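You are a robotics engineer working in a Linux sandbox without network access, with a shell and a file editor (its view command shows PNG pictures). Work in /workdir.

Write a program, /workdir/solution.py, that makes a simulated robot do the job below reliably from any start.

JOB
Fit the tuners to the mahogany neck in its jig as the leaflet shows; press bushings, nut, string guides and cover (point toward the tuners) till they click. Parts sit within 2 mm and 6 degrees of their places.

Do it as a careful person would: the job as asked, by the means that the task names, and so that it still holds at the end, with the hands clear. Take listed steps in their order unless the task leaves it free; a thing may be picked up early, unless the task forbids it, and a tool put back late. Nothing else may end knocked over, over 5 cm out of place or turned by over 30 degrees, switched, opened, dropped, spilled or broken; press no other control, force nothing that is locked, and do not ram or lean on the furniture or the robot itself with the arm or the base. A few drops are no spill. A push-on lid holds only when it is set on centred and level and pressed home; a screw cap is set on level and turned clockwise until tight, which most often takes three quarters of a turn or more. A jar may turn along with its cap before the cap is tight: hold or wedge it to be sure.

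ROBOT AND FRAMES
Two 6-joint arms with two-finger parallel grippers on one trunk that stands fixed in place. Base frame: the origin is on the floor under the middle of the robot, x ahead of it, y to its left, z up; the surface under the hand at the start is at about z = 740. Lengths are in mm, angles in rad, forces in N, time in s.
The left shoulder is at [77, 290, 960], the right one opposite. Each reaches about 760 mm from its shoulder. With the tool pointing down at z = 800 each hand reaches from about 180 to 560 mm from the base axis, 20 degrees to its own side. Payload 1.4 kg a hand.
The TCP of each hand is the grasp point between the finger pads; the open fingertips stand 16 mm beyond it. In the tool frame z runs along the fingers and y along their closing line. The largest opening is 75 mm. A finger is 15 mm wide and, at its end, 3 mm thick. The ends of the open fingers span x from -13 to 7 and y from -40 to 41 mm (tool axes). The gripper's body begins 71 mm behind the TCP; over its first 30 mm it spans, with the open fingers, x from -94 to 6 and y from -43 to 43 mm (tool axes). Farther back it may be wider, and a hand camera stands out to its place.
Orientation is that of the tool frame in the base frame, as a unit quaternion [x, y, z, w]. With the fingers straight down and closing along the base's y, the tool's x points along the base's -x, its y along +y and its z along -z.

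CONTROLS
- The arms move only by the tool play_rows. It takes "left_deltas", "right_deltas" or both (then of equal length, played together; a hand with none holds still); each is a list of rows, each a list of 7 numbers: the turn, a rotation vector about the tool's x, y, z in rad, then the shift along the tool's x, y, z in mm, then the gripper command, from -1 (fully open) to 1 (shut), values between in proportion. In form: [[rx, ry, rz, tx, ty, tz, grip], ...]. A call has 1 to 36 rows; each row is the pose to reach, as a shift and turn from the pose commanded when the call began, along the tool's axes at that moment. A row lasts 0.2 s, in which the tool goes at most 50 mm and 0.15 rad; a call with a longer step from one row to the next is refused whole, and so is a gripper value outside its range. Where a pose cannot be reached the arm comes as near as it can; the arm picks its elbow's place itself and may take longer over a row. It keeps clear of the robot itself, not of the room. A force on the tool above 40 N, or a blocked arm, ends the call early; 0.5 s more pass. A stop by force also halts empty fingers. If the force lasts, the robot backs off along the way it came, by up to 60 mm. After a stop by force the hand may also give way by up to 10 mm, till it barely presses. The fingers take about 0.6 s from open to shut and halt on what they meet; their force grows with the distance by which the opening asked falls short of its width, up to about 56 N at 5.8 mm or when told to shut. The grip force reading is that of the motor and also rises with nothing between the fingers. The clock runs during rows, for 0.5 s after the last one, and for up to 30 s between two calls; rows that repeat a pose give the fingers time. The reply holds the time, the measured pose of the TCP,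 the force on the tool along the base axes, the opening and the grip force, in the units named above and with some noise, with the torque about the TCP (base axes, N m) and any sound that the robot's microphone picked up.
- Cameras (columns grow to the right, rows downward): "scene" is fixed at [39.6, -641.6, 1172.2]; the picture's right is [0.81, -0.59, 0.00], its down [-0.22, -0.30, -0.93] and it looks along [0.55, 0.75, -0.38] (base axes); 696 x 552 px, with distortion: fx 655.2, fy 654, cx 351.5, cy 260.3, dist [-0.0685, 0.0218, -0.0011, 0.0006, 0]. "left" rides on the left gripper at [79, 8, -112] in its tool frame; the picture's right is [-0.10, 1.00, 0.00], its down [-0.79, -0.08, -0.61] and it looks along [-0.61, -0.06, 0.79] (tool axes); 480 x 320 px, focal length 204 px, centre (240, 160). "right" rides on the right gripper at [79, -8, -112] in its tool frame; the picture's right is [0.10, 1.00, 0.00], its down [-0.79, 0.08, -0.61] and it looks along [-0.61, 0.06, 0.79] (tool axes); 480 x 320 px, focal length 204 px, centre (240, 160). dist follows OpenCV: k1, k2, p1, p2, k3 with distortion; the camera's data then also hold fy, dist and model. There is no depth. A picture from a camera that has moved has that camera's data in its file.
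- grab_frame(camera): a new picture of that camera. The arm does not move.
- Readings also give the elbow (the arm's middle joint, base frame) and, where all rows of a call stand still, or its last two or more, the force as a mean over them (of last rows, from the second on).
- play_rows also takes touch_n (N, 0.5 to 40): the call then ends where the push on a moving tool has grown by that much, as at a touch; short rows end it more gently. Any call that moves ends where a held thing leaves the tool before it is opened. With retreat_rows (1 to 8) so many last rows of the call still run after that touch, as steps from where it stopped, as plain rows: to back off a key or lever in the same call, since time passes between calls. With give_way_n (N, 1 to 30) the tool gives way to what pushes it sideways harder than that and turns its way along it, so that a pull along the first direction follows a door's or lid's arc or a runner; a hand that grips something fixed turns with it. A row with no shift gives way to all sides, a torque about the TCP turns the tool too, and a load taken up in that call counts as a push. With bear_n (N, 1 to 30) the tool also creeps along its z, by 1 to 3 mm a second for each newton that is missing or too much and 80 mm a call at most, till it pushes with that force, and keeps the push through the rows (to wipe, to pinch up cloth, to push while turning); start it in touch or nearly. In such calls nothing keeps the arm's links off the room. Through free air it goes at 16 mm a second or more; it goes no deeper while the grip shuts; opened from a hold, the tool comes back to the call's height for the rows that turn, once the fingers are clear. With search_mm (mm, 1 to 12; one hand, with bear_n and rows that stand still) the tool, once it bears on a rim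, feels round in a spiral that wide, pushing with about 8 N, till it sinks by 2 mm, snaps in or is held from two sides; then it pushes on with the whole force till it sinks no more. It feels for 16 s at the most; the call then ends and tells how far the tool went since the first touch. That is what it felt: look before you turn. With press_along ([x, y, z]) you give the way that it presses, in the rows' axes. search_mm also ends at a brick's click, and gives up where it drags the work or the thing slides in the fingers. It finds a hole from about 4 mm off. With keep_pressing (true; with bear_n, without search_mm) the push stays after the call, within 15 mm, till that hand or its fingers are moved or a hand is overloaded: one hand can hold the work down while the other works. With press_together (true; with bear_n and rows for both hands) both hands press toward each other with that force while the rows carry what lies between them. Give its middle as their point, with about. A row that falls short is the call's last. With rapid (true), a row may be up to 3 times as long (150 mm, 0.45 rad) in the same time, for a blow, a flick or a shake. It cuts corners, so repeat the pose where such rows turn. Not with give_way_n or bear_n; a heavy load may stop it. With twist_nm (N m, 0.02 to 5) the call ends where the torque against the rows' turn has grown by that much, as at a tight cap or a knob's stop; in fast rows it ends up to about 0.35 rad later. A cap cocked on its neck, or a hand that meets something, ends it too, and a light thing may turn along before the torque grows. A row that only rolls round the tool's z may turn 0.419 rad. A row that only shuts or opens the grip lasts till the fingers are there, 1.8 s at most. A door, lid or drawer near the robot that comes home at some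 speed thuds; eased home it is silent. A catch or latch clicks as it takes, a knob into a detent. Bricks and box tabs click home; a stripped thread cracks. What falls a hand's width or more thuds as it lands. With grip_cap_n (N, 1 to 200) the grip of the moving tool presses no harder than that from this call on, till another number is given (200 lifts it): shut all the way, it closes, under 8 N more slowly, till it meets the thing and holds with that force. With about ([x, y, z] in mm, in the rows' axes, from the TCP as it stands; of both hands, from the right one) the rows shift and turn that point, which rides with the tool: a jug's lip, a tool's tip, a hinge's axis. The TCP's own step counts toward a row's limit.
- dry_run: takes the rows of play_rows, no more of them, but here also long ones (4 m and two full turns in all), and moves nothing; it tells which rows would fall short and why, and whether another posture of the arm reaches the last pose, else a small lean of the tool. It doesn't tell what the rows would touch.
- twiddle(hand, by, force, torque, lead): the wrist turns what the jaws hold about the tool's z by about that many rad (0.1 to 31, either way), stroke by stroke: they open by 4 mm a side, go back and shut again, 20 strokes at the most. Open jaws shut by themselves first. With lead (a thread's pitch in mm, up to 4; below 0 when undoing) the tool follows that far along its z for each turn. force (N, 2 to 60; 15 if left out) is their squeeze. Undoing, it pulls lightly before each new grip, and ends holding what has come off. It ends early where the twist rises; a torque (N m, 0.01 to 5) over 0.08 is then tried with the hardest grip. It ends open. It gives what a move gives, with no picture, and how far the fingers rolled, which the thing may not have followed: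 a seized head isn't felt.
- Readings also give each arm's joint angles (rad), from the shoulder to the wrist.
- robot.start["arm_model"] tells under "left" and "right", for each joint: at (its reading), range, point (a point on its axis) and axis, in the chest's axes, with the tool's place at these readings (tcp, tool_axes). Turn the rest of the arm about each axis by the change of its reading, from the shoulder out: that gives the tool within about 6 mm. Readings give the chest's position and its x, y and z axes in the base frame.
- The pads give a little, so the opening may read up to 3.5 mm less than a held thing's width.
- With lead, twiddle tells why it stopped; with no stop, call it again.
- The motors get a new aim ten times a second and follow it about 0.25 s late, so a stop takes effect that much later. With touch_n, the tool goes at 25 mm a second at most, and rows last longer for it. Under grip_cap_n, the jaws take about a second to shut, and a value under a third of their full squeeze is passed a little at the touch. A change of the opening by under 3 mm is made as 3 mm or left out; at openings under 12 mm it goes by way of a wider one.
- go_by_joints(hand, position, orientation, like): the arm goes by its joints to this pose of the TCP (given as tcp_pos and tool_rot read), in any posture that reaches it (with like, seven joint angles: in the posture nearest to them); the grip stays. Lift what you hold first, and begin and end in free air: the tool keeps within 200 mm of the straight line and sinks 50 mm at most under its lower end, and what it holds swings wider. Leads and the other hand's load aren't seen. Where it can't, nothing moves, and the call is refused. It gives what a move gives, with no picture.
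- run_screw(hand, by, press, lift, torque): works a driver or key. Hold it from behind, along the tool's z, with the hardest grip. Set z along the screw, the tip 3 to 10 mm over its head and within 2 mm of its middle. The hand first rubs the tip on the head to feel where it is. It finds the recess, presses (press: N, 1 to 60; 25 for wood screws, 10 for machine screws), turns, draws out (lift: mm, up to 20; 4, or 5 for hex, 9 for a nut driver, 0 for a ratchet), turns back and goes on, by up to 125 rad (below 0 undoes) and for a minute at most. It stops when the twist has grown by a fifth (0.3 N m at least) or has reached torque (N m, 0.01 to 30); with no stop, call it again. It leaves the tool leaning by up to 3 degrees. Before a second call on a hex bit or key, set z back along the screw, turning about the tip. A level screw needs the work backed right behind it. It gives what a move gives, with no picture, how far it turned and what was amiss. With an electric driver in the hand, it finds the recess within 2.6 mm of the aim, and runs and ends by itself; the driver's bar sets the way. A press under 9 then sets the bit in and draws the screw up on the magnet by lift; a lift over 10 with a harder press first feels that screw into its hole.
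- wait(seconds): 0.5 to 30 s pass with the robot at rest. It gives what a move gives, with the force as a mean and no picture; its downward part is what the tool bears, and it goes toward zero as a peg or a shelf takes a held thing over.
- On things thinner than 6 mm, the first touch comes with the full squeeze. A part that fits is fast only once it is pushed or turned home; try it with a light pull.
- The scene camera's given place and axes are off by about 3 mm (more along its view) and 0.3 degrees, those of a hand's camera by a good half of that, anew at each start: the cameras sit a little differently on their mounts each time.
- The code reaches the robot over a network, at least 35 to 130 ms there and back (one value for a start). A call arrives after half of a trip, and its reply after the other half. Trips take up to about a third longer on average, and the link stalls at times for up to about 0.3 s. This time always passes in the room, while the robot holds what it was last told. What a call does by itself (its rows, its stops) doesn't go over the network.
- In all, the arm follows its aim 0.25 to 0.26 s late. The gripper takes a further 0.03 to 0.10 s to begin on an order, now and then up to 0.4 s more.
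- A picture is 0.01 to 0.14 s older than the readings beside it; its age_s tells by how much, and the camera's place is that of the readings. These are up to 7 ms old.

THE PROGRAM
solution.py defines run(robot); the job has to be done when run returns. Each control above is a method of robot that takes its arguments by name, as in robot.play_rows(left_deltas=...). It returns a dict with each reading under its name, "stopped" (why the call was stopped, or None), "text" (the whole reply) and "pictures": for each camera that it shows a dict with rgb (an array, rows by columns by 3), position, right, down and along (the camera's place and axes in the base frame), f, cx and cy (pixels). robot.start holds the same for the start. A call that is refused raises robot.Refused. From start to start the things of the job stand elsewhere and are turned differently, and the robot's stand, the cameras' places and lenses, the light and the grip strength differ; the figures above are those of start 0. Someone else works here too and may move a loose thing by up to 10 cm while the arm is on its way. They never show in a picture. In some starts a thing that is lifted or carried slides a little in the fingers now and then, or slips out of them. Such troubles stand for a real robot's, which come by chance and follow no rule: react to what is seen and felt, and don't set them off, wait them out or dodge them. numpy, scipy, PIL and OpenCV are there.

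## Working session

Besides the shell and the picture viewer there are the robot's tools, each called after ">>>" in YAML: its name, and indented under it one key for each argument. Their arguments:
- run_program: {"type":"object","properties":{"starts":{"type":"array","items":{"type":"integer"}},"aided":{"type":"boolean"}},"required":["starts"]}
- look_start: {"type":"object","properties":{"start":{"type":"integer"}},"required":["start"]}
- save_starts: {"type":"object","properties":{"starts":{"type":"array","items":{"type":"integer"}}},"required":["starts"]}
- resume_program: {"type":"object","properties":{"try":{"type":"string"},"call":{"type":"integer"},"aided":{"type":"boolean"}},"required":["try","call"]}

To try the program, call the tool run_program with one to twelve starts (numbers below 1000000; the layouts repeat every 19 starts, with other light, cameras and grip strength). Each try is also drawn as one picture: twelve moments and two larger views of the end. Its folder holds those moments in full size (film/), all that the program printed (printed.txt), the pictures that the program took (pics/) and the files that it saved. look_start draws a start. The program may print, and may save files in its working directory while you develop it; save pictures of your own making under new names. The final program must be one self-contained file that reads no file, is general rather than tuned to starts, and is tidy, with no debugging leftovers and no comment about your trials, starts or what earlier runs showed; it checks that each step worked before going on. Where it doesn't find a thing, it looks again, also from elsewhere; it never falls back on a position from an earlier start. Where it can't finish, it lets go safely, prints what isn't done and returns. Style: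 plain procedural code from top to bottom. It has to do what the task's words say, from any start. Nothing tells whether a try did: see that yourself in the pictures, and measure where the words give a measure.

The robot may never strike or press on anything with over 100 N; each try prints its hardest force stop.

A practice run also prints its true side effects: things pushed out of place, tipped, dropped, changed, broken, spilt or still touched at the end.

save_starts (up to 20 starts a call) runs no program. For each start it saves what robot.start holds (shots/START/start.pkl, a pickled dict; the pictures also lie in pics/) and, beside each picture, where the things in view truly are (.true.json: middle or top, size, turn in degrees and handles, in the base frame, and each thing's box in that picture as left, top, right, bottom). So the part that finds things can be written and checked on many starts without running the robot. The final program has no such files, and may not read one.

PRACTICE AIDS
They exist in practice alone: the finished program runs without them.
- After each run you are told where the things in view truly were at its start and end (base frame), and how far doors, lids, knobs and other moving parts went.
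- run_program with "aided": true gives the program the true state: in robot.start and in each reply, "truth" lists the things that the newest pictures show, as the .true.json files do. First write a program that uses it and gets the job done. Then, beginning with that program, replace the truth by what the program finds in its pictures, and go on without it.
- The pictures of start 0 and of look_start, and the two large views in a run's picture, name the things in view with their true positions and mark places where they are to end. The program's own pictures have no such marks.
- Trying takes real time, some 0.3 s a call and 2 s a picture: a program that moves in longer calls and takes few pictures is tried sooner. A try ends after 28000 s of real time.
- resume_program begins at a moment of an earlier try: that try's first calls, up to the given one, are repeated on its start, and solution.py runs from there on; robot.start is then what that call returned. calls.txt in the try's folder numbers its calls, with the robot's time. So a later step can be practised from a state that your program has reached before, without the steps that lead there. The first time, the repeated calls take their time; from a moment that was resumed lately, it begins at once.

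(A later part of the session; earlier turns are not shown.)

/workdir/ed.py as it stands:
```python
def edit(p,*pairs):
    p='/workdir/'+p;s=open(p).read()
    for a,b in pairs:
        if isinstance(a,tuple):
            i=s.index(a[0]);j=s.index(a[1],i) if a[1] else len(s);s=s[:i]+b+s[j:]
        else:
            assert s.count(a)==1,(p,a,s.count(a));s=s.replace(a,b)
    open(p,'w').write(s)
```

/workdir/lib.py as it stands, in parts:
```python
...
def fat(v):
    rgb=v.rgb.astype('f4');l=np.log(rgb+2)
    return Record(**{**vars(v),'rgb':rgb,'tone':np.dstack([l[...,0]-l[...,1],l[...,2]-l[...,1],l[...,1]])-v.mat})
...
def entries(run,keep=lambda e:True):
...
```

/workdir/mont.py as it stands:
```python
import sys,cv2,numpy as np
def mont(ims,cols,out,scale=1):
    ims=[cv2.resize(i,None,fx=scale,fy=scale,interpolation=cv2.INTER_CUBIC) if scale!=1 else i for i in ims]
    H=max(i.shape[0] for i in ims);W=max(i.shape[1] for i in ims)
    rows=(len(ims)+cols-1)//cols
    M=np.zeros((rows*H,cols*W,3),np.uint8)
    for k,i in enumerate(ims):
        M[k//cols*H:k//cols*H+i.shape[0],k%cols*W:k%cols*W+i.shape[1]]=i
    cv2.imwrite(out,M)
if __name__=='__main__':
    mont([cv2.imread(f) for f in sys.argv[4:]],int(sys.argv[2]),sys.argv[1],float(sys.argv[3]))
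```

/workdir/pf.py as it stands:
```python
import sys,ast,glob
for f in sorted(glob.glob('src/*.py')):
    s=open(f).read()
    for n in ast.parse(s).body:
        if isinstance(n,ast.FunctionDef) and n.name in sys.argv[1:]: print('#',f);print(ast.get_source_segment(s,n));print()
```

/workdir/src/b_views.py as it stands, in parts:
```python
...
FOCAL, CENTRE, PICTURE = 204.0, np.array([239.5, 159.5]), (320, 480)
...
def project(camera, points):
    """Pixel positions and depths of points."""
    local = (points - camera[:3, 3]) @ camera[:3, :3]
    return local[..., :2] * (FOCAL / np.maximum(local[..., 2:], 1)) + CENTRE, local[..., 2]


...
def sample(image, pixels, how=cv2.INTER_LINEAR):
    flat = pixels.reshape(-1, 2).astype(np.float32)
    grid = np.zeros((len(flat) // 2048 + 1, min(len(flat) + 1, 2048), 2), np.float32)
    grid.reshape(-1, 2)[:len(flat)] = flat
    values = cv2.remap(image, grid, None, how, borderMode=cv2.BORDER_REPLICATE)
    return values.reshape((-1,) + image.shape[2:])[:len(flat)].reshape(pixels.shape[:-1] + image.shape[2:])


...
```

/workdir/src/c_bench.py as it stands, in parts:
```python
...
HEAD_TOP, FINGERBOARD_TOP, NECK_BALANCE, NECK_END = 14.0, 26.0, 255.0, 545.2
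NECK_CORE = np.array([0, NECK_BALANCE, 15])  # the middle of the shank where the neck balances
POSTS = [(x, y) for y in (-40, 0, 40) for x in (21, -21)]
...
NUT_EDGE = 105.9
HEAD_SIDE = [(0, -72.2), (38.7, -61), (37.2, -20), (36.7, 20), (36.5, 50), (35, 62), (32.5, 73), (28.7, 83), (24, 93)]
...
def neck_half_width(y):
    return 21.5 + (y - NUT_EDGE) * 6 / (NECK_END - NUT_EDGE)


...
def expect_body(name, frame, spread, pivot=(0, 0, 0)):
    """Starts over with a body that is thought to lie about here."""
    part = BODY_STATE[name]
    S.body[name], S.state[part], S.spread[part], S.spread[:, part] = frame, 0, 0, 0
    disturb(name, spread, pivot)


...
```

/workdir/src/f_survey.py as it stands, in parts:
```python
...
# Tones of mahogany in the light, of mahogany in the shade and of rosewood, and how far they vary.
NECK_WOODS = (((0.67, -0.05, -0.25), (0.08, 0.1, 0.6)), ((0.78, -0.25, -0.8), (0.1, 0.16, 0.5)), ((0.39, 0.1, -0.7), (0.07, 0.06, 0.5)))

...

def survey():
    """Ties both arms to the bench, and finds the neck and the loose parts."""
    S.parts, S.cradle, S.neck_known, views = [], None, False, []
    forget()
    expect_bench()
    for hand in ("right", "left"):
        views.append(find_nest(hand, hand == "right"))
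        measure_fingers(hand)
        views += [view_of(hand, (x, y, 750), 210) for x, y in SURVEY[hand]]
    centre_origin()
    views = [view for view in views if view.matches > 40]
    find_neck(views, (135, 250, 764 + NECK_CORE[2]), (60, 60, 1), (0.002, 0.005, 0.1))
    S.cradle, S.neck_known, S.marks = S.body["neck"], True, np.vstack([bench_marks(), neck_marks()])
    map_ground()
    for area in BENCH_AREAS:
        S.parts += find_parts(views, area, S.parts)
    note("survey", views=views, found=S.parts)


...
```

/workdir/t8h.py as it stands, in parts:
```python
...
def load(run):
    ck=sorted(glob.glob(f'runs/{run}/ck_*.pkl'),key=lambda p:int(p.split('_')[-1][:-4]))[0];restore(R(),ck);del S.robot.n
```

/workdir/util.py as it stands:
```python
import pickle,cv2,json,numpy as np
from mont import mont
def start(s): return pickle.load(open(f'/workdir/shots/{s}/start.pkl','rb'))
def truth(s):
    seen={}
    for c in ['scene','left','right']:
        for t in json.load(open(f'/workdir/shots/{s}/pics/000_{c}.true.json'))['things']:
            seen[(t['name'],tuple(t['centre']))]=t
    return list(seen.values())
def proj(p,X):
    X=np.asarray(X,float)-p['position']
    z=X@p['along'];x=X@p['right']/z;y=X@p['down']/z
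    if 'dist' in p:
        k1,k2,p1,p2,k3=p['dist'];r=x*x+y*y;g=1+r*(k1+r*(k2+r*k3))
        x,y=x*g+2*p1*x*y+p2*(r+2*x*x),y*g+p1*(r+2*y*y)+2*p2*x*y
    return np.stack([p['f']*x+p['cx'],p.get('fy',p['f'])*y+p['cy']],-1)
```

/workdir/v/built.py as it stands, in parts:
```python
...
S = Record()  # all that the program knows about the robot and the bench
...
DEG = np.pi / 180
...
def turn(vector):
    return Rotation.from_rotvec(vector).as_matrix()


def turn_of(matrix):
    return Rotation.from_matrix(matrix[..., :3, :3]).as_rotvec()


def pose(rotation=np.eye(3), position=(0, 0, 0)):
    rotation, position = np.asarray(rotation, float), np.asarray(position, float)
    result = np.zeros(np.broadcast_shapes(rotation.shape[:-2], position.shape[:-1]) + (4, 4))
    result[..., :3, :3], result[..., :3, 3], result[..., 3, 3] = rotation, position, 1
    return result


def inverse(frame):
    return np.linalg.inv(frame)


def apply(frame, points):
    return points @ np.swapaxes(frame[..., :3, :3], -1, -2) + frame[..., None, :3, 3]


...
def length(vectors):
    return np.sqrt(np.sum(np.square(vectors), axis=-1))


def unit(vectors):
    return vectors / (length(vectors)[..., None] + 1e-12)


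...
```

```bash
cd /workdir && python pf.py ground_blocks close_views snap fat; grep -n "LOWER_FINGER\|UPPER_FINGER\|BODY_POINTS\|PAD_RIM" src/g_plan.py | head -8; cat mk.py; cat t8h.py; for r in 094 095 096 097 098; do ls runs/${r}_start209/ | tr '\n' ' '; cat runs/${r}_start209/printed.txt | head -8; done
```

```text
# src/b_views.py
def snap(hand):
    """A picture from a hand's camera, with colours as log ratios against the green mat."""
    arm, picture = S.arm[hand], call("grab_frame", camera=hand)["pictures"][hand]
    read_camera(arm, picture)
    rgb = picture["rgb"].astype(np.float32)
    logs = np.log(rgb + 2)
    tone = np.dstack([logs[..., 0] - logs[..., 1], logs[..., 2] - logs[..., 1], logs[..., 1]])
    arm.mat = mat_tone(tone, arm.mat)
    camera = true_camera(hand, arm.reading, arm.angles, arm.slack)
    return Record(hand=hand, rgb=rgb, tone=tone - arm.mat, mat=arm.mat, mask=robot_mask(hand, camera), camera=camera,
                  matches=0, neck_matches=0)

# src/d_parts.py
def ground_blocks():
    """What parts may rest on, as (outline of the top, backdrop of top and sides), from low to high."""
    blocks = [(np.array(rectangle(x, y, 250, 900, TABLE)), TABLE, "any", "any") for x, y in OFF_THE_MAT]
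    for name, top, side in (("strip", "wood", "dim"), ("board", "wood", "dim"), ("jig", "jig", "dim"),
                            ("nest", "nest", "nest"), ("cork", "dim", "dim")):
        body, *slab = SLABS[name]
        frame = S.body[body]
        blocks.append((apply(frame, np.array(rectangle(*slab))), 754 if slab[-1] > 754 else TABLE, top, side))
        if name == "strip":
            blocks += [(apply(frame, circle(*peg, 8)), 749, "jig", "dim") for peg in PEGS]
    head = [(k * x, y, HEAD_TOP) for k in (1, -1) for x, y in HEAD_SIDE] + [(k * 22, NUT_EDGE, HEAD_TOP) for k in (1, -1)]
    shank = [(k * neck_half_width(y), y, FINGERBOARD_TOP) for k in (1, -1) for y in (NUT_EDGE, NECK_END)]
    if S.cradle is not None:
        blocks += [(apply(S.cradle, np.array(rectangle(*slab))), TABLE, top, "dim") for *slab, top in CRADLE]
    if S.neck_known:
        neck = S.body["neck"]
        tops = ((head, "mahogany"), (rectangle(0, 103.5, 21.5, 2.6, 20.5), "dim"), (rectangle(0, 98.7, 21.5, 2.2, 23.2), "dim"),
                (shank, "any"), (rectangle(0, 121, 21.5, 15, FINGERBOARD_TOP), "dim"))
        blocks += [(apply(neck, np.array(outline)), neck[2, 3] + 13 * (name == "dim"), name, "dim" if name == "dim" else "any") for outline, name in tops]
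    return blocks

# src/h_handle.py
def close_views(spot, radius, count=2, earlier=()):
    """Looks at a spot from near by, each time from another side; gives these views along with the earlier ones."""
    def likeness(sight):
        return 3 * np.exp(-(length(sights - sight) / 0.55) ** 2)

    choices = np.array([(yaw, pitch, roll, distance) for yaw in range(-160, 161, 20) for pitch in (-40, -25, -10, 8, 22, 34, 46)
                        for roll in (0, -40, 40) for distance in (115, 135, 160, 190, 230) if distance > 3.5 * radius])
    yaws, pitches, rolls, distances = choices.T * [[DEG], [DEG], [DEG], [1]]
    rotations = np.array([pointing_down(*angles) for angles in zip(yaws, pitches, rolls)])
    sights = rotations @ [-np.sin(0.24), 0, np.cos(0.24)]
    line = spot - sights[:, None] * np.arange(12, 90, 3.0)[:, None]
    common = (4 * np.any(ground_at(line) > line[..., 2] - 3, 1) + np.clip((radius + 14 - shelf_gap(spot, spot - 999 * sights)) / 2, 0, 20)
              + distances / 50 + 2 * abs(pitches - 0.4) + 3 * abs(rolls) + 10 * np.maximum(sights[:, 2] + 0.65, 0))
    common += sum(likeness(unit(spot - view.camera[:3, 3])) for view in earlier)
    tools, costs = {}, {}
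    for hand in HANDS:
        tools[hand] = pose(rotations, spot - sights * distances[:, None] - rotations @ S.arm[hand].mount[:3, 3])
        costs[hand] = common + 0.4 * reach_cost(hand, tools[hand])
        chosen, width = costs[hand] < np.inf, S.arm[hand].width
        near = tools[hand][chosen]
        costs[hand][chosen] += (body_cost(hand, near, width, 10) + clash_cost(shifted(near, -14 * Z), width)
                                + 3 * np.exp(-landmarks_in(near @ S.arm[hand].mount) / 10))
    views = []
    for _ in range(count + 3):
        hand = min(HANDS, key=lambda each: costs[each].min() - 1.0 * (each == S.active))
        k = costs[hand].argmin()
        if len(views) == count or costs[hand][k] == np.inf:
            break
        for each in HANDS:
            costs[each] += likeness(sights[k])
        costs[hand][k] = np.inf
        if can_reach(hand, [tools[hand][k]]):
            travel(hand, tools[hand][k], np.inf)
            views.append(look(hand))
    if not views:
        raise Setback("no camera gets near")
    return [*earlier, *views]

20:LOWER_FINGER, UPPER_FINGER, BODY_POINTS = gripper_points()
21:PAD_RIM = np.array([*((x, 0, 16) for x in np.linspace(-5, 6, 7)), *((6, 0, z) for z in (14.5, 13, 11, 9)),
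102:    tips, near = gap(both(np.vstack([LOWER_FINGER, PAD_RIM - stroke * Y / 2])), tight), gap(both(LOWER_FINGER), wide)
103:    rest = np.minimum(gap(both(UPPER_FINGER), wider), gap(BODY_POINTS, wider) - 3)
# mk.py CHECKPOINT|- 'body' : writes an experiment as solution.py
import sys,textwrap
ck=sys.argv[1];body=sys.stdin.read()
open('/workdir/solution.py','w').write('''import os;os.environ['OMP_NUM_THREADS']='1';os.environ['OPENBLAS_NUM_THREADS']='1'
import sys;sys.path.insert(0,'/workdir')
from lib import *
from rec import Tape,DevStop
def run(robot):
    robot=Tape(robot);t0=time.time()
    try:
        %s
%s
    except (Setback,DevStop) as e: print('STOP',repr(e))
    finally: savelog();print(robot.n,'%%.0fs'%%(time.time()-t0))
'''%("begin(robot)" if ck=='-' else "restore(robot,'/workdir/runs/%s.pkl')"%ck,textwrap.indent(body,' '*8)))
from lib import *
class R: start=None
def load(run):
    ck=sorted(glob.glob(f'runs/{run}/ck_*.pkl'),key=lambda p:int(p.split('_')[-1][:-4]))[0];restore(R(),ck);del S.robot.n
calls.txt ck_464.pkl film film.png log.txt notes.pkl notes.pkls pics printed.txt solution.py 33.0 [([557.0, 220.0, 767.0], 28, [733.0, 801.0])]
501 41s
calls.txt ck_462.pkl film film.png log.txt notes.pkl notes.pkls pics printed.txt solution.py 44.0 [([545.0, 220.0, 781.0], 5, [763.0, 800.0])]
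499 37s
calls.txt film film.png log.txt notes.pkl notes.pkls pics printed.txt solution.py STOP Setback("the neck isn't in the fingers as it should be")
456 22s
calls.txt ck_462.pkl film film.png log.txt notes.pkl notes.pkls pics printed.txt solution.py 72.0 [([566.0, 216.0, 777.0], 2, [762.0, 793.0])]
502 44s
calls.txt film film.png log.txt notes.pkl notes.pkls pics printed.txt solution.py 56.2 46.6 | 46.6/-18.3 46.6/-18.4 46.6/-18.5 46.6/-18.6 46.6/-18.7 46.6/-18.7 46.6/-18.7 46.6/-18.7 46.6/-18.7 46.6/-18.7
56.4 46.7 | 46.7/-18.8 46.7/-18.9 46.7/-18.9 46.7/-18.9 46.7/-18.8 46.7/-18.9 46.7/-18.8 46.7/-18.8 46.7/-18.8 46.7/-18.8
55.5 46.7 | 46.7/-18.2 46.7/-18.1 46.7/-18.1 46.7/-18.1 46.7/-18.1 46.7/-18.1 46.7/-18.1 46.7/-18.1 46.7/-18.1 46.7/-18.0
56.4 46.7 | 46.7/-18.9 46.7/-19.1 46.7/-19.1 46.7/-19.1 46.7/-19.1 46.7/-19.1 46.7/-19.2 46.7/-19.2 46.7/-19.2 46.7/-19.3
55.5 46.7 | 46.7/-18.5 46.7/-18.5 46.7/-18.5 46.7/-18.6 46.7/-18.7 46.7/-18.7 46.7/-18.8 46.7/-18.9 46.7/-19.0 46.7/-19.1
776 190s
```

```bash
cd /workdir && cp src_bak_091/f_survey.py src/f_survey.py && python - <<'E'
import re
s=open('src/f_survey.py').read()
a=s.index('NECK_WOODS =');b=s.index('def survey():')
print(s[a:b])
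E
grep -n "neck_searches\|find_neck" src/*.py
```

```text
NECK_WOODS = (((0.67, -0.05, -0.25), (0.08, 0.1, 0.6)), ((0.37, 0.1, -0.7), (0.06, 0.06, 0.45)))  # tones, and how far they vary


def neck_pattern():
    """Points on and round the neck, and how each counts for mahogany, for rosewood and for a bright spot."""
    rows = [(x, y, HEAD_TOP, 0, 0, -3) for x, y in POSTS]
    rows += [(0, y, FINGERBOARD_TOP, 0, 0, 3) for y in (187.5, 245.3, 297, 343, 452.5, 481.3, 506.5)]
    for side in (1, -1):
        for gap, sign in ((-12, 0.5), (-4, 1), (4, -0.7), (12, -0.4)):
            rows += [(side * (x + gap), y, HEAD_TOP, sign, 0, 0) for x, y in HEAD_SIDE[1:]]
            rows += [(side * 12, -68 - gap, HEAD_TOP, sign, 0, 0)]
            rows += [(side * (neck_half_width(y) + gap), y, FINGERBOARD_TOP, 0, sign, 0) for y in np.linspace(115, 535, 12)]
            rows += [(side * 12, y, FINGERBOARD_TOP, 0, sign, 0) for y in (NUT_EDGE - gap, NECK_END + gap)]
    return np.array(rows)


def neck_signs(view):
    """Where a picture shows mahogany, rosewood and bright spots, with a blank margin round it."""
    tone = cv2.GaussianBlur(view.tone, (0, 0), 1.2)
    woods = [np.exp(-np.sum(((tone - mean) / spread) ** 2, -1) / 2) - 0.25 for mean, spread in NECK_WOODS]
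    spots = np.clip(3 * (tone[..., 2] - cv2.GaussianBlur(tone[..., 2], (0, 0), 6)), -1, 1)
    return np.pad(np.dstack([*woods, spots]) * (view.mask == 0)[..., None], ((20, 20), (20, 20), (0, 0))).astype(np.float32)


def neck_scores(frames, views, signs):
    """How well the neck's pattern fits the signs in the views, for each of these poses."""
    pattern = neck_pattern()
    places, scores = apply(frames, pattern[:, :3]).astype(np.float32), 0
    for view, sign in zip(views, signs):
        pixels, depth = project(view.camera, places)
        facing = np.clip(2 * np.einsum("nij,nj->ni", unit(view.camera[:3, 3] - places), frames[:, :3, 2]) - 0.2, 0, 1) * (depth > 20)
        scores = scores + np.einsum("nij,ij,ni->n", sample(sign, pixels + 20), pattern[:, 3:], facing)
    return scores


def find_neck(views, centre, shifts, turns, roll=0.0):
    """Finds the neck within so much of a centre and a roll: many guesses are improved, and ever fewer kept."""
    signs, chance = [neck_signs(view) for view in views], np.random.default_rng(S.setbacks)
    limits = np.r_[turns, shifts]
    guesses = (np.c_[chance.triangular(-1, 0, 1, (16000, 3)), chance.uniform(-1, 1, (16000, 3))] * limits)[:, None]
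    for blur, kept in zip((9, 8, 7, 6, 5, 4, 4, 3, 3, 2, 2, 2, 1.5, 1.5, 1, 1), np.geomspace(300, 2, 16).astype(int)):
        changes = guesses.reshape(-1, 6)
        frames = pose(turn(changes[:, :3] + roll * Y), centre + changes[:, 3:]) @ pose(position=-NECK_BALANCE * Y)
        blurred = [cv2.GaussianBlur(sign, (0, 0), blur) for sign in signs]
        score = np.concatenate([neck_scores(batch, views, blurred) for batch in np.array_split(frames, 16)])
        scores = score.reshape(len(guesses), -1)
        best = guesses[np.arange(len(guesses)), scores.argmax(1)][np.argsort(-scores.max(1))[:kept]]
        steps = chance.normal(size=(kept, 4000 // kept, 6)) * blur * [0.002, 0.03, 0.003, 0.7, 2, 1]
        steps *= chance.uniform(0, 1, steps.shape) ** 2 * (np.arange(4000 // kept) > 0)[:, None]
        guesses = np.clip(best[:, None] + 2 * steps, -limits, limits)
    expect_body("neck", frames[score.argmax()], np.minimum([0.005, 0.03, 0.006, 1.5, 1.5, 1.5], limits), NECK_BALANCE * Y)



src/a_base.py:218:    S.done, S.clicks, S.missed_at, S.searches, S.neck_searches, S.setbacks = 0, 0, None, 0, 0, 0
src/f_survey.py:90:def find_neck(views, centre, shifts, turns, roll=0.0):
src/f_survey.py:119:    find_neck(views, (135, 250, 764), (60, 60, 1), (0.002, 0.005, 0.1))
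src/j_neck.py:63:            roll = (0, 0.3, -0.3, 0, 0.7, -0.7)[S.neck_searches % 6]
src/j_neck.py:64:            find_neck(views, (x, y, 765), (110, 110, 25), (0.07, 0.3 if roll else 0.05, 0.4), roll)
src/j_neck.py:65:            S.neck_searches += 1
src/j_neck.py:73:            S.neck_searches = 0
```

```bash
cd /workdir && python - <<'E'
s=open('src/f_survey.py').read()
a=s.index('NECK_WOODS =');b=s.index('def survey():')
new='''# Tones of mahogany in the light, of rosewood and of mahogany in the shade, and how far they vary.
NECK_WOODS = (((0.67, -0.05, -0.25), (0.08, 0.1, 0.6)), ((0.37, 0.1, -0.7), (0.06, 0.06, 0.45)), ((0.78, -0.25, -0.8), (0.1, 0.16, 0.5)))


def neck_signs(view):
    """Where a picture shows lit mahogany, rosewood, bright spots and any wood of the neck, with a blank margin round it."""
    tone = cv2.GaussianBlur(view.tone, (0, 0), 1.2)
    woods = np.array([np.exp(-np.sum(((tone - mean) / spread) ** 2, -1) / 2) for mean, spread in NECK_WOODS])
    spots = np.clip(3 * (tone[..., 2] - cv2.GaussianBlur(tone[..., 2], (0, 0), 6)), -1, 1)
    signs = np.dstack([*(woods[:2] - 0.25), spots, np.sqrt(woods.max(0)) - 0.3]) * (view.mask == 0)[..., None]
    return np.pad(signs, ((20, 20), (20, 20), (0, 0))).astype(np.float32)


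def top_scores(frames, views, signs):
    """How well points on and round the neck's top fit the signs in the views, for each of these poses."""
    rows = [(x, y, HEAD_TOP, 0, 0, -3) for x, y in POSTS]
    rows += [(0, y, FINGERBOARD_TOP, 0, 0, 3) for y in (187.5, 245.3, 297, 343, 452.5, 481.3, 506.5)]
    for side in (1, -1):
        for gap, sign in ((-12, 0.5), (-4, 1), (4, -0.7), (12, -0.4)):
            rows += [(side * (x + gap), y, HEAD_TOP, sign, 0, 0) for x, y in HEAD_SIDE[1:]]
            rows += [(side * 12, -68 - gap, HEAD_TOP, sign, 0, 0)]
            rows += [(side * (neck_half_width(y) + gap), y, FINGERBOARD_TOP, 0, sign, 0) for y in np.linspace(115, 535, 12)]
            rows += [(side * 12, y, FINGERBOARD_TOP, 0, sign, 0) for y in (NUT_EDGE - gap, NECK_END + gap)]
    points, weights = np.hsplit(np.array(rows), 2)
    places, scores = apply(frames, points).astype(np.float32), 0
    for view, sign in zip(views, signs):
        pixels, depth = project(view.camera, places)
        facing = np.clip(2 * np.einsum("nij,nj->ni", unit(view.camera[:3, 3] - places), frames[:, :3, 2]) - 0.2, 0, 1) * (depth > 20)
        scores = scores + np.einsum("nij,ij,ni->n", sample(sign, pixels + 20)[..., :3], weights, facing)
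    return scores


def neck_skin():
    """Patches of the neck's surface: their places, their normals times their areas, and how each sign counts for them."""
    rows, cuts = [], np.r_[-66, -61, -50:NUT_EDGE:7j, 115, 135:491:7j, 515, 532, 541, NECK_END]
    for start, end in zip(cuts, cuts[1:]):
        y = (start + end) / 2
        if y < NUT_EDGE:
            side = np.array([(0.5, 0), (1, 0), (1, 7), (1, HEAD_TOP)]) * [np.interp(y, *np.array(HEAD_SIDE[1:]).T[::-1]), 1]
        else:
            side = np.array([(0.45, 1.5), (0.85, 9) if y < 491 else (1, 0), (1, 20), (1, FINGERBOARD_TOP)]) * [neck_half_width(y), 1]
        corners = np.vstack([side, side[::-1] * [-1, 1]])
        for corner, edge in zip(corners, np.roll(corners, -1, 0) - corners):
            count, rosewood = max(round(length(edge) / 7), 1), corner[1] + edge[1] / 2 > 20
            rows += [(x, y, z, *np.array([edge[1], 0, -edge[0]]) * (end - start) / count, 0, ROSE_IN if rosewood else -ROSE_OUT, 0, 1 - ROSE_IN * rosewood)
                     for x, z in corner + np.outer((np.arange(count) + 0.5) / count, edge)]
    return np.hsplit(np.array(rows, np.float32), [3, 6])


def bulk_scores(frames, views, signs):
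    """How much of the neck's wood the views show within its outline, for each of these poses, however it is rolled."""
    (points, areas, weights), scores = neck_skin(), 0
    for view, sign in zip(views, signs):
        cameras = (inverse(frames) @ view.camera).astype(np.float32)
        sights = points - cameras[:, None, :3, 3]
        local = sights @ cameras[:, :3, :3]
        pixels = local[..., :2] * (FOCAL / np.maximum(local[..., 2:], 1)) + (CENTRE + 20).astype(np.float32)
        shares = np.maximum(-np.einsum("nij,ij->ni", sights, areas), 0) / length(sights) ** 3 * (local[..., 2] > 20)
        scores = scores + np.einsum("nij,ij,ni->n", sample(sign, pixels), weights, shares)
    return scores


def find_neck(views, scoring, guess, shifts, turns):
    """Finds the neck within so much of a guess at its pose: many guesses are improved, and ever fewer kept."""
    signs, chance = [neck_signs(view) for view in views], np.random.default_rng(S.setbacks)
    limits, core = np.r_[turns, shifts], guess @ pose(position=NECK_CORE)
    guesses = (np.c_[chance.triangular(-1, 0, 1, (16000, 3)), chance.uniform(-1, 1, (16000, 3))] * limits)[:, None]
    for blur, kept in zip((9, 8, 7, 6, 5, 4, 4, 3, 3, 2, 2, 2, 1.5, 1.5, 1, 1), np.geomspace(300, 2, 16).astype(int)):
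        changes = guesses.reshape(-1, 6)
        rotations = turn(changes[:, :3] * [1, 0, 1]) @ core[:3, :3] @ turn(changes[:, :3] * Y)
        frames = pose(rotations, core[:3, 3] + changes[:, 3:]) @ pose(position=-NECK_CORE)
        blurred = [cv2.GaussianBlur(sign, (0, 0), blur) for sign in signs]
        score = np.concatenate([scoring(batch, views, blurred) for batch in np.array_split(frames, 16)])
        scores = score.reshape(len(guesses), -1)
        best = guesses[np.arange(len(guesses)), scores.argmax(1)][np.argsort(-scores.max(1))[:kept]]
        steps = chance.normal(size=(kept, 4000 // kept, 6)) * blur * [0.002, 0.03, 0.003, 0.7, 2, 1]
        steps *= chance.uniform(0, 1, steps.shape) ** 2 * (np.arange(4000 // kept) > 0)[:, None]
        guesses = np.clip(best[:, None] + 2 * steps, -limits, limits)
    expect_body("neck", frames[score.argmax()], np.minimum([0.005, 0.03, 0.006, 1.5, 1.5, 1.5], limits), NECK_BALANCE * Y)
    return score.max()


ROSE_IN, ROSE_OUT = 0.5, 0.3


'''
s=s[:a]+new+s[b:]
s=s.replace('find_neck(views, (135, 250, 764), (60, 60, 1), (0.002, 0.005, 0.1))','find_neck(views, top_scores, pose(position=(135, -5, 764)), (60, 60, 1), (0.002, 0.005, 0.1))')
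open('src/f_survey.py','w').write(s)
E
cat > n7.py <<'E'
from t8h import *
import os,lib
lib.ROSE_IN=float(os.environ.get('I',.5));lib.ROSE_OUT=float(os.environ.get('O',.3))
def true_core(e):
    t=[t for t in e['truth'] if 'mahog' in t['name']]
    if not t: return None
    t=t[0];return np.r_[np.array(t['centre'])-S.origin,t.get('tilt',0),t['yaw']+90]
def cases(runs,n=1):
    for run in runs:
        own=glob.glob(f'runs/{run}/ck_*.pkl')
        load(run if own else [r.split('/')[1] for r in sorted(glob.glob('runs/0[6-8]*_'+run.split('_')[1]+'/ck_*.pkl')) if r.split('/')[1]<run][-1])
        for e in list(entries(run,lambda e:e['what']=='findneck'))[:n]:
            if true_core(e) is not None: yield run,e,[fat(v) for v in e['views']],true_core(e)
def tell(T):
    F=S.body['neck'];r=turn_of(F)/DEG
    return '%s roll %.0f yaw %.1f'%((apply(F,np.array([[0,236.5,13.3]]))[0]-T[:3]).round(0),r[1],r[2]-T[4])
if __name__=='__main__':
  for run,e,V,T in cases(sys.argv[2:],int(sys.argv[1])):
        t0=time.time();S.setbacks=1
        sc=find_neck(V,bulk_scores,pose(turn(0.4*Y),(T[0]+30,0,765)),(110,110,25),(0.07,1.1,0.4));a=tell(T)
        find_neck(V,top_scores,S.body['neck'],(8,25,6),(0.02,0.25,0.02))
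        print(run,'true',T.round(0),'bulk',a,'%.2f'%sc,'| top',tell(T),'%.0fs'%(time.time()-t0),flush=True)
E
(python n7.py 1 077_start33 079_start0 079_start13 080_start103 080_start106 > o1.txt 2>&1 &) ; python n7.py 1 092_start209 094_start209 095_start209 097_start209 078_start3; sleep 8; cat o1.txt
```

```text
092_start209 true [ 57. 237. 773.  50.   1.] bulk [  6. -32.   2.] roll 48 yaw 1.1 0.48 | top [ 14. -13.   4.] roll 34 yaw 0.0 33s
094_start209 true [ 61. 235. 767.  28.   0.] bulk [-5. -9. 10.] roll 32 yaw 1.0 0.43 | top [2. 2. 4.] roll 18 yaw 0.5 37s
095_start209 true [ 49. 235. 781.   5.  -2.] bulk [-12. -29.  17.] roll 16 yaw 2.1 0.72 | top [-6. -3. 10.] roll 4 yaw 2.7 38s
097_start209 true [ 70. 232. 777.   2.   3.] bulk [-2. -1.  8.] roll 6 yaw -0.6 0.75 | top [2. 1. 2.] roll -2 yaw -0.3 38s
078_start3 true [ 70. 237. 770.  38.   0.] bulk [-8. 18.  4.] roll 42 yaw -0.8 0.51 | top [-3. -0. -0.] roll 28 yaw -0.0 36s
077_start33 true [132. 246. 777.   0.   1.] bulk [  9. -16.   2.] roll 4 yaw 1.5 0.43 | top [ 8. -3.  1.] roll -4 yaw 0.3 32s
079_start0 true [145. 223. 777.   0.   3.] bulk [ 5. -3.  2.] roll 6 yaw -0.7 0.52 | top [5. 2. 0.] roll -3 yaw -0.3 37s
079_start13 true [151. 213. 777.   0.   5.] bulk [-4. -8.  2.] roll 3 yaw -1.4 0.44 | top [-7. -2. -2.] roll -11 yaw -1.5 38s
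080_start103 true [  8. 237. 784.   0.  -2.] bulk [-1. -5.  0.] roll -3 yaw 0.2 0.68 | top [-1. -0. -0.] roll -1 yaw -0.1 37s
080_start106 true [ 90. 245. 777.   0.   1.] bulk [12. -6.  3.] roll 6 yaw -0.8 0.60 | top [14. -1.  0.] roll -3 yaw -0.1 37s
```

```bash
cd /workdir && cat > n8.py <<'E'
from n7 import *
from scipy.optimize import minimize
for run,e,V,T in cases(sys.argv[1:],1):
    sg=[neck_signs(v) for v in V]
    def fr(p): 
        p=np.atleast_2d(p)
        return pose(turn(p[:,:3]*[1,0,1])@turn(p[:,:3]*Y),p[:,3:])@pose(position=-np.array([0,236.5,13.3]))
    p0=np.r_[0,T[3]*DEG,T[4]*DEG,T[:3]]
    sc=np.array([.005,.05,.005,3,8,3])
    r=minimize(lambda q:-bulk_scores(fr(p0+q*sc),V,sg)[0],np.zeros(6),method='Powell')
    p=p0+r.x*sc
    print(run,'at truth %.3f'%bulk_scores(fr(p0),V,sg)[0],'local %.3f'%-r.fun,(r.x*sc/[DEG,DEG,DEG,1,1,1]).round(1))
    print('  y',bulk_scores(fr(p+np.outer(np.arange(-40,41,8),np.eye(6)[4])),V,sg).round(3))
E
python n8.py 092_start209 094_start209 095_start209 097_start209 078_start3 080_start106
```

```text
092_start209 at truth 0.249 local 0.385 [ 0.9 15.1  0.2  0.2  5.5 -0.4]
  y [0.36 0.37 0.36 0.36 0.36 0.38 0.35 0.34 0.34 0.33 0.31]
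094_start209 at truth 0.297 local 0.433 [ -0.6   4.5   0.4   6.4 -12.9  -0.5]
  y [0.37 0.38 0.4  0.42 0.42 0.43 0.42 0.39 0.37 0.41 0.38]
095_start209 at truth 0.569 local 0.713 [ 0.5 -0.1 -0.1  5.7 -4.4 -1.7]
  y [0.62 0.62 0.66 0.64 0.68 0.71 0.64 0.59 0.66 0.58 0.64]
097_start209 at truth 0.594 local 0.719 [-0.7 -3.7  0.   8.3 -2.9  0.6]
  y [0.65 0.64 0.61 0.63 0.69 0.72 0.69 0.63 0.68 0.61 0.61]
078_start3 at truth 0.386 local 0.526 [-0.1  4.2  0.6 -5.8 15.8  1.5]
  y [0.49 0.51 0.49 0.49 0.48 0.53 0.48 0.47 0.46 0.43 0.43]
080_start106 at truth 0.293 local 0.618 [ 0.4  5.1  0.7 17.1 -5.8 -0.3]
  y [0.54 0.55 0.55 0.54 0.6  0.62 0.56 0.5  0.57 0.48 0.52]
```

```bash
cd /workdir && grep -n "def trf" -A22 lib.py; grep -n "def dg" -A4 lib.py; grep -n "def fat" -A10 lib.py; python - <<'E'
from n7 import *
for run,e,V,T in cases('092_start209 094_start209 078_start3 080_start106 077_start33'.split(),1):
    print(run,T.round(1),e['truth_'],e['neck'],[v.matches for v in V],[(t['name'],np.round(np.array(t['centre'])-S.origin,1)) for t in e['truth'] if 'jig' in t['name']],S.body['jig'][:3,3].round(1))
E
```

```text
121:def trf(name,zmin=770): return str([(t['centre'],t.get('tilt'),t.get('foot_top_z')) for t in S.robot.truth or [] if name in t['name'] and t['centre'][2]>zmin])
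122-def presstest(hand,tip,forces,name,eye=None,part=None):
123-    arm=S.arm[hand]
124-    start, angles, strain = arm.reading, arm.angles, -jacobian(hand, tip)[5] / STIFFNESS
125-    command = with_lag(hand, start, angles, arm.lag);c=S.clicks
126-    for force in forces:
127-        target = with_lag(hand, start, angles, arm.lag + force * strain)
128-        reply = play(hand, rows_for(hand, command, straight(command, target, 6) + [target] * 2))
129-        command=target
130-        note("ptest",view=look(eye) if eye else snap(hand),part=part,force=force,read=arm.force,moved=twist_between(start @ pose(position=tip), arm.reading @ pose(position=tip)),tr=trf(name))
131-        if S.clicks>c or reply["stopped"]: break
132-    if not reply["stopped"]: play(hand, rows_for(hand, command, straight(command, start, 10)))
133-    arm.lag=np.zeros(6)
134-    note("ptest",view=look(eye) if eye else snap(hand),part=part,tr=trf(name))
135-_look=look
136-def look(hand,widest=9.):
137-    v=_look(hand,widest);S.seen={**getattr(S,'seen',{}),hand:v};return v
64:def dg(T): return np.r_[turn_of(T),T[:3,3]]
65-def tilt(p): return np.degrees(np.arccos(np.clip(p.frame[2,2],-1,1)))
66-def text(im,t): cv2.putText(im,t,(2,12),0,.42,(0,255,255));return im
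67-LOG=[]
68-def note(what,**k):
50:def fat(v):
51-    rgb=v.rgb.astype('f4');l=np.log(rgb+2)
52-    return Record(**{**vars(v),'rgb':rgb,'tone':np.dstack([l[...,0]-l[...,1],l[...,2]-l[...,1],l[...,1]])-v.mat})
53-def extra(r): return [l for l in r['text'].split('\n') if not l.startswith(('left_','right_','chest','time_s','left joints','right joints','head pan','truth'))]
54-def overlay(v,parts,c,half,out=200):
55-    uv,d=project(v.camera,np.array(c,float));r=half*204/d;k=out/(2*r);A=np.array([[k,0,out/2-.5-k*uv[0]],[0,k,out/2-.5-k*uv[1]]])
56-    im=cv2.warpAffine(bgr(v.rgb,.8),A,(out,out),flags=cv2.INTER_CUBIC)
57-    for p in parts:
58-        P=visible_edges(S.shapes[p.kind],p.frame[None],v,110)[0][0]
59-        for u,w in project(v.camera,P)[0]*k+A[:,2]:
60-            if 0<=u<out-1 and 0<=w<out-1: im[int(w+.5),int(u+.5)]=(255,0,255)
092_start209 [ 57.5 236.9 773.   50.    1. ] [([554.0, 221.0, 773.0], 50, [728.0, 817.0])] [ -0.03  -0.04  -0.12  72.53 100.55 748.01] [145, 64, 2, 106, 46, 6, 56, 194] [] [0. 0. 0.]
094_start209 [ 61.  235.5 767.   28.    0. ] [([557.0, 220.0, 767.0], 28, [733.0, 801.0])] [  0.     0.    -0.    29.62  -0.51 813.87] [112, 361, 183, 109, 18, 214, 85, 15] [] [-0.1  0.1 -0. ]
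078_start3 [ 69.9 237.3 770.   38.    0. ] [([505.0, 221.0, 770.0], 38, [731.0, 810.0])] [  -0.      1.24   -0.24  164.18 -101.66  780.66] [150, 55, 8, 69, 40, 14, 63, 224] [] [ 0. -0.  0.]
080_start106 [ 89.6 244.8 777.    0.    1. ] [([644.0, 278.0, 777.0], 0, [764.0, 791.0])] [ -0.    -0.05   0.01 107.77   7.63 763.9 ] [167, 85, 63, 112, 88, 53, 109, 259] [] [ 0. -0.  0.]
077_start33 [132.4 245.9 777.    0.    1. ] [([682.0, 227.0, 777.0], 0, [764.0, 791.0])] [ -0.07  -0.83  -0.04 189.82   5.58 783.34] [121, 223, 166, 119, 184, 273, 230, 217] [] [ 0. -0.  0.]
```

```bash
cd /workdir && python - <<'E'
from ed import edit
edit('src/f_survey.py',('''            rows += [(x, y, z, *np.array([edge[1], 0, -edge[0]]) * (end - start) / count, 0, ROSE_IN if rosewood else -ROSE_OUT, 0, 1 - ROSE_IN * rosewood)
                     for x, z in corner + np.outer((np.arange(count) + 0.5) / count, edge)]
''','''            area, weights = np.array([edge[1], 0, -edge[0]]) * (end - start) / count, (0, ROSE_IN, 0, 1 - ROSE_IN) if rosewood else (0, -ROSE_OUT, 0, 1)
            for x, z in corner + np.outer((np.arange(count) + 0.5) / count, edge):
                rows.append((x, start + (0.618 * len(rows)) % 1 * (end - start), z, *area, *weights))
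'''),('-66, -61, -50:NUT_EDGE:7j, 115, 135:491:7j, 515, 532, 541, NECK_END','-66, -50:NUT_EDGE:7j, 130:491:9j, 520, NECK_END'))
E
python n8.py 092_start209 094_start209 095_start209 097_start209 078_start3 080_start106; python -c "
from lib import *
print(len(neck_skin()[0]))"
```

```text
092_start209 at truth 0.254 local 0.495 [ 0.  -0.9  0.8  6.9 -1.8  0.3]
  y [0.44 0.45 0.46 0.47 0.48 0.5  0.47 0.45 0.45 0.41 0.4 ]
094_start209 at truth 0.309 local 0.421 [-1.3  3.6 -0.4  5.5  3.   0.3]
  y [0.38 0.4  0.4  0.42 0.42 0.42 0.41 0.4  0.38 0.38 0.38]
095_start209 at truth 0.616 local 0.717 [-0.7  5.5 -0.3  6.7  1.2 -1.4]
  y [0.6  0.65 0.66 0.7  0.7  0.72 0.69 0.68 0.66 0.65 0.62]
097_start209 at truth 0.617 local 0.738 [ 0.3  1.4 -0.1  6.3  2.2 -0.2]
  y [0.6  0.64 0.67 0.71 0.71 0.74 0.7  0.69 0.64 0.63 0.59]
078_start3 at truth 0.401 local 0.513 [ 1.   4.3  1.3 -4.8  1.2 -0.5]
  y [0.46 0.47 0.48 0.49 0.5  0.51 0.49 0.47 0.45 0.44 0.44]
080_start106 at truth 0.347 local 0.586 [  0.9   4.6   1.3  17.  -12.    0. ]
  y [0.47 0.51 0.52 0.55 0.53 0.59 0.55 0.55 0.54 0.52 0.51]
397
```

```bash
cd /workdir && export OMP_NUM_THREADS=1 OPENBLAS_NUM_THREADS=1; (python n7.py 1 077_start33 079_start0 079_start13 080_start103 080_start106 > o1.txt 2>&1 &) ; python n7.py 1 092_start209 094_start209 095_start209 097_start209 078_start3; sleep 5; cat o1.txt
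```

```text
092_start209 true [ 57. 237. 773.  50.   1.] bulk [ 3. -6.  4.] roll 49 yaw 0.8 0.47 | top [ 12. -13.   6.] roll 34 yaw 0.8 35s
094_start209 true [ 61. 235. 767.  28.   0.] bulk [-15. -28.  19.] roll 34 yaw 1.3 0.41 | top [-16.  -8.  15.] roll 19 yaw 0.1 36s
095_start209 true [ 49. 235. 781.   5.  -2.] bulk [-0. -8.  5.] roll 12 yaw 0.4 0.70 | top [ 4.  1. -1.] roll 3 yaw -0.3 34s
097_start209 true [ 70. 232. 777.   2.   3.] bulk [ 1. -8.  5.] roll 6 yaw -0.4 0.72 | top [ 4.  1. -0.] roll -2 yaw -0.7 33s
078_start3 true [ 70. 237. 770.  38.   0.] bulk [-7.  1.  3.] roll 42 yaw 0.5 0.51 | top [-3. -0. -0.] roll 28 yaw 0.1 34s
077_start33 true [132. 246. 777.   0.   1.] bulk [ 11. -13.   1.] roll 4 yaw 1.3 0.42 | top [ 8. -2.  1.] roll -4 yaw 0.2 35s
079_start0 true [145. 223. 777.   0.   3.] bulk [ 1. -5.  4.] roll 6 yaw 2.1 0.48 | top [3. 1. 1.] roll -2 yaw 0.9 35s
079_start13 true [151. 213. 777.   0.   5.] bulk [ -9. -11.   5.] roll 4 yaw 0.9 0.42 | top [-5. -3.  1.] roll -4 yaw 0.2 34s
080_start103 true [  8. 237. 784.   0.  -2.] bulk [-2.  0.  2.] roll -5 yaw 0.0 0.64 | top [-1.  0. -0.] roll 0 yaw -0.1 34s
080_start106 true [ 90. 245. 777.   0.   1.] bulk [ 11. -12.   3.] roll 6 yaw 0.3 0.57 | top [14. -1.  0.] roll -3 yaw -0.1 34s
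```

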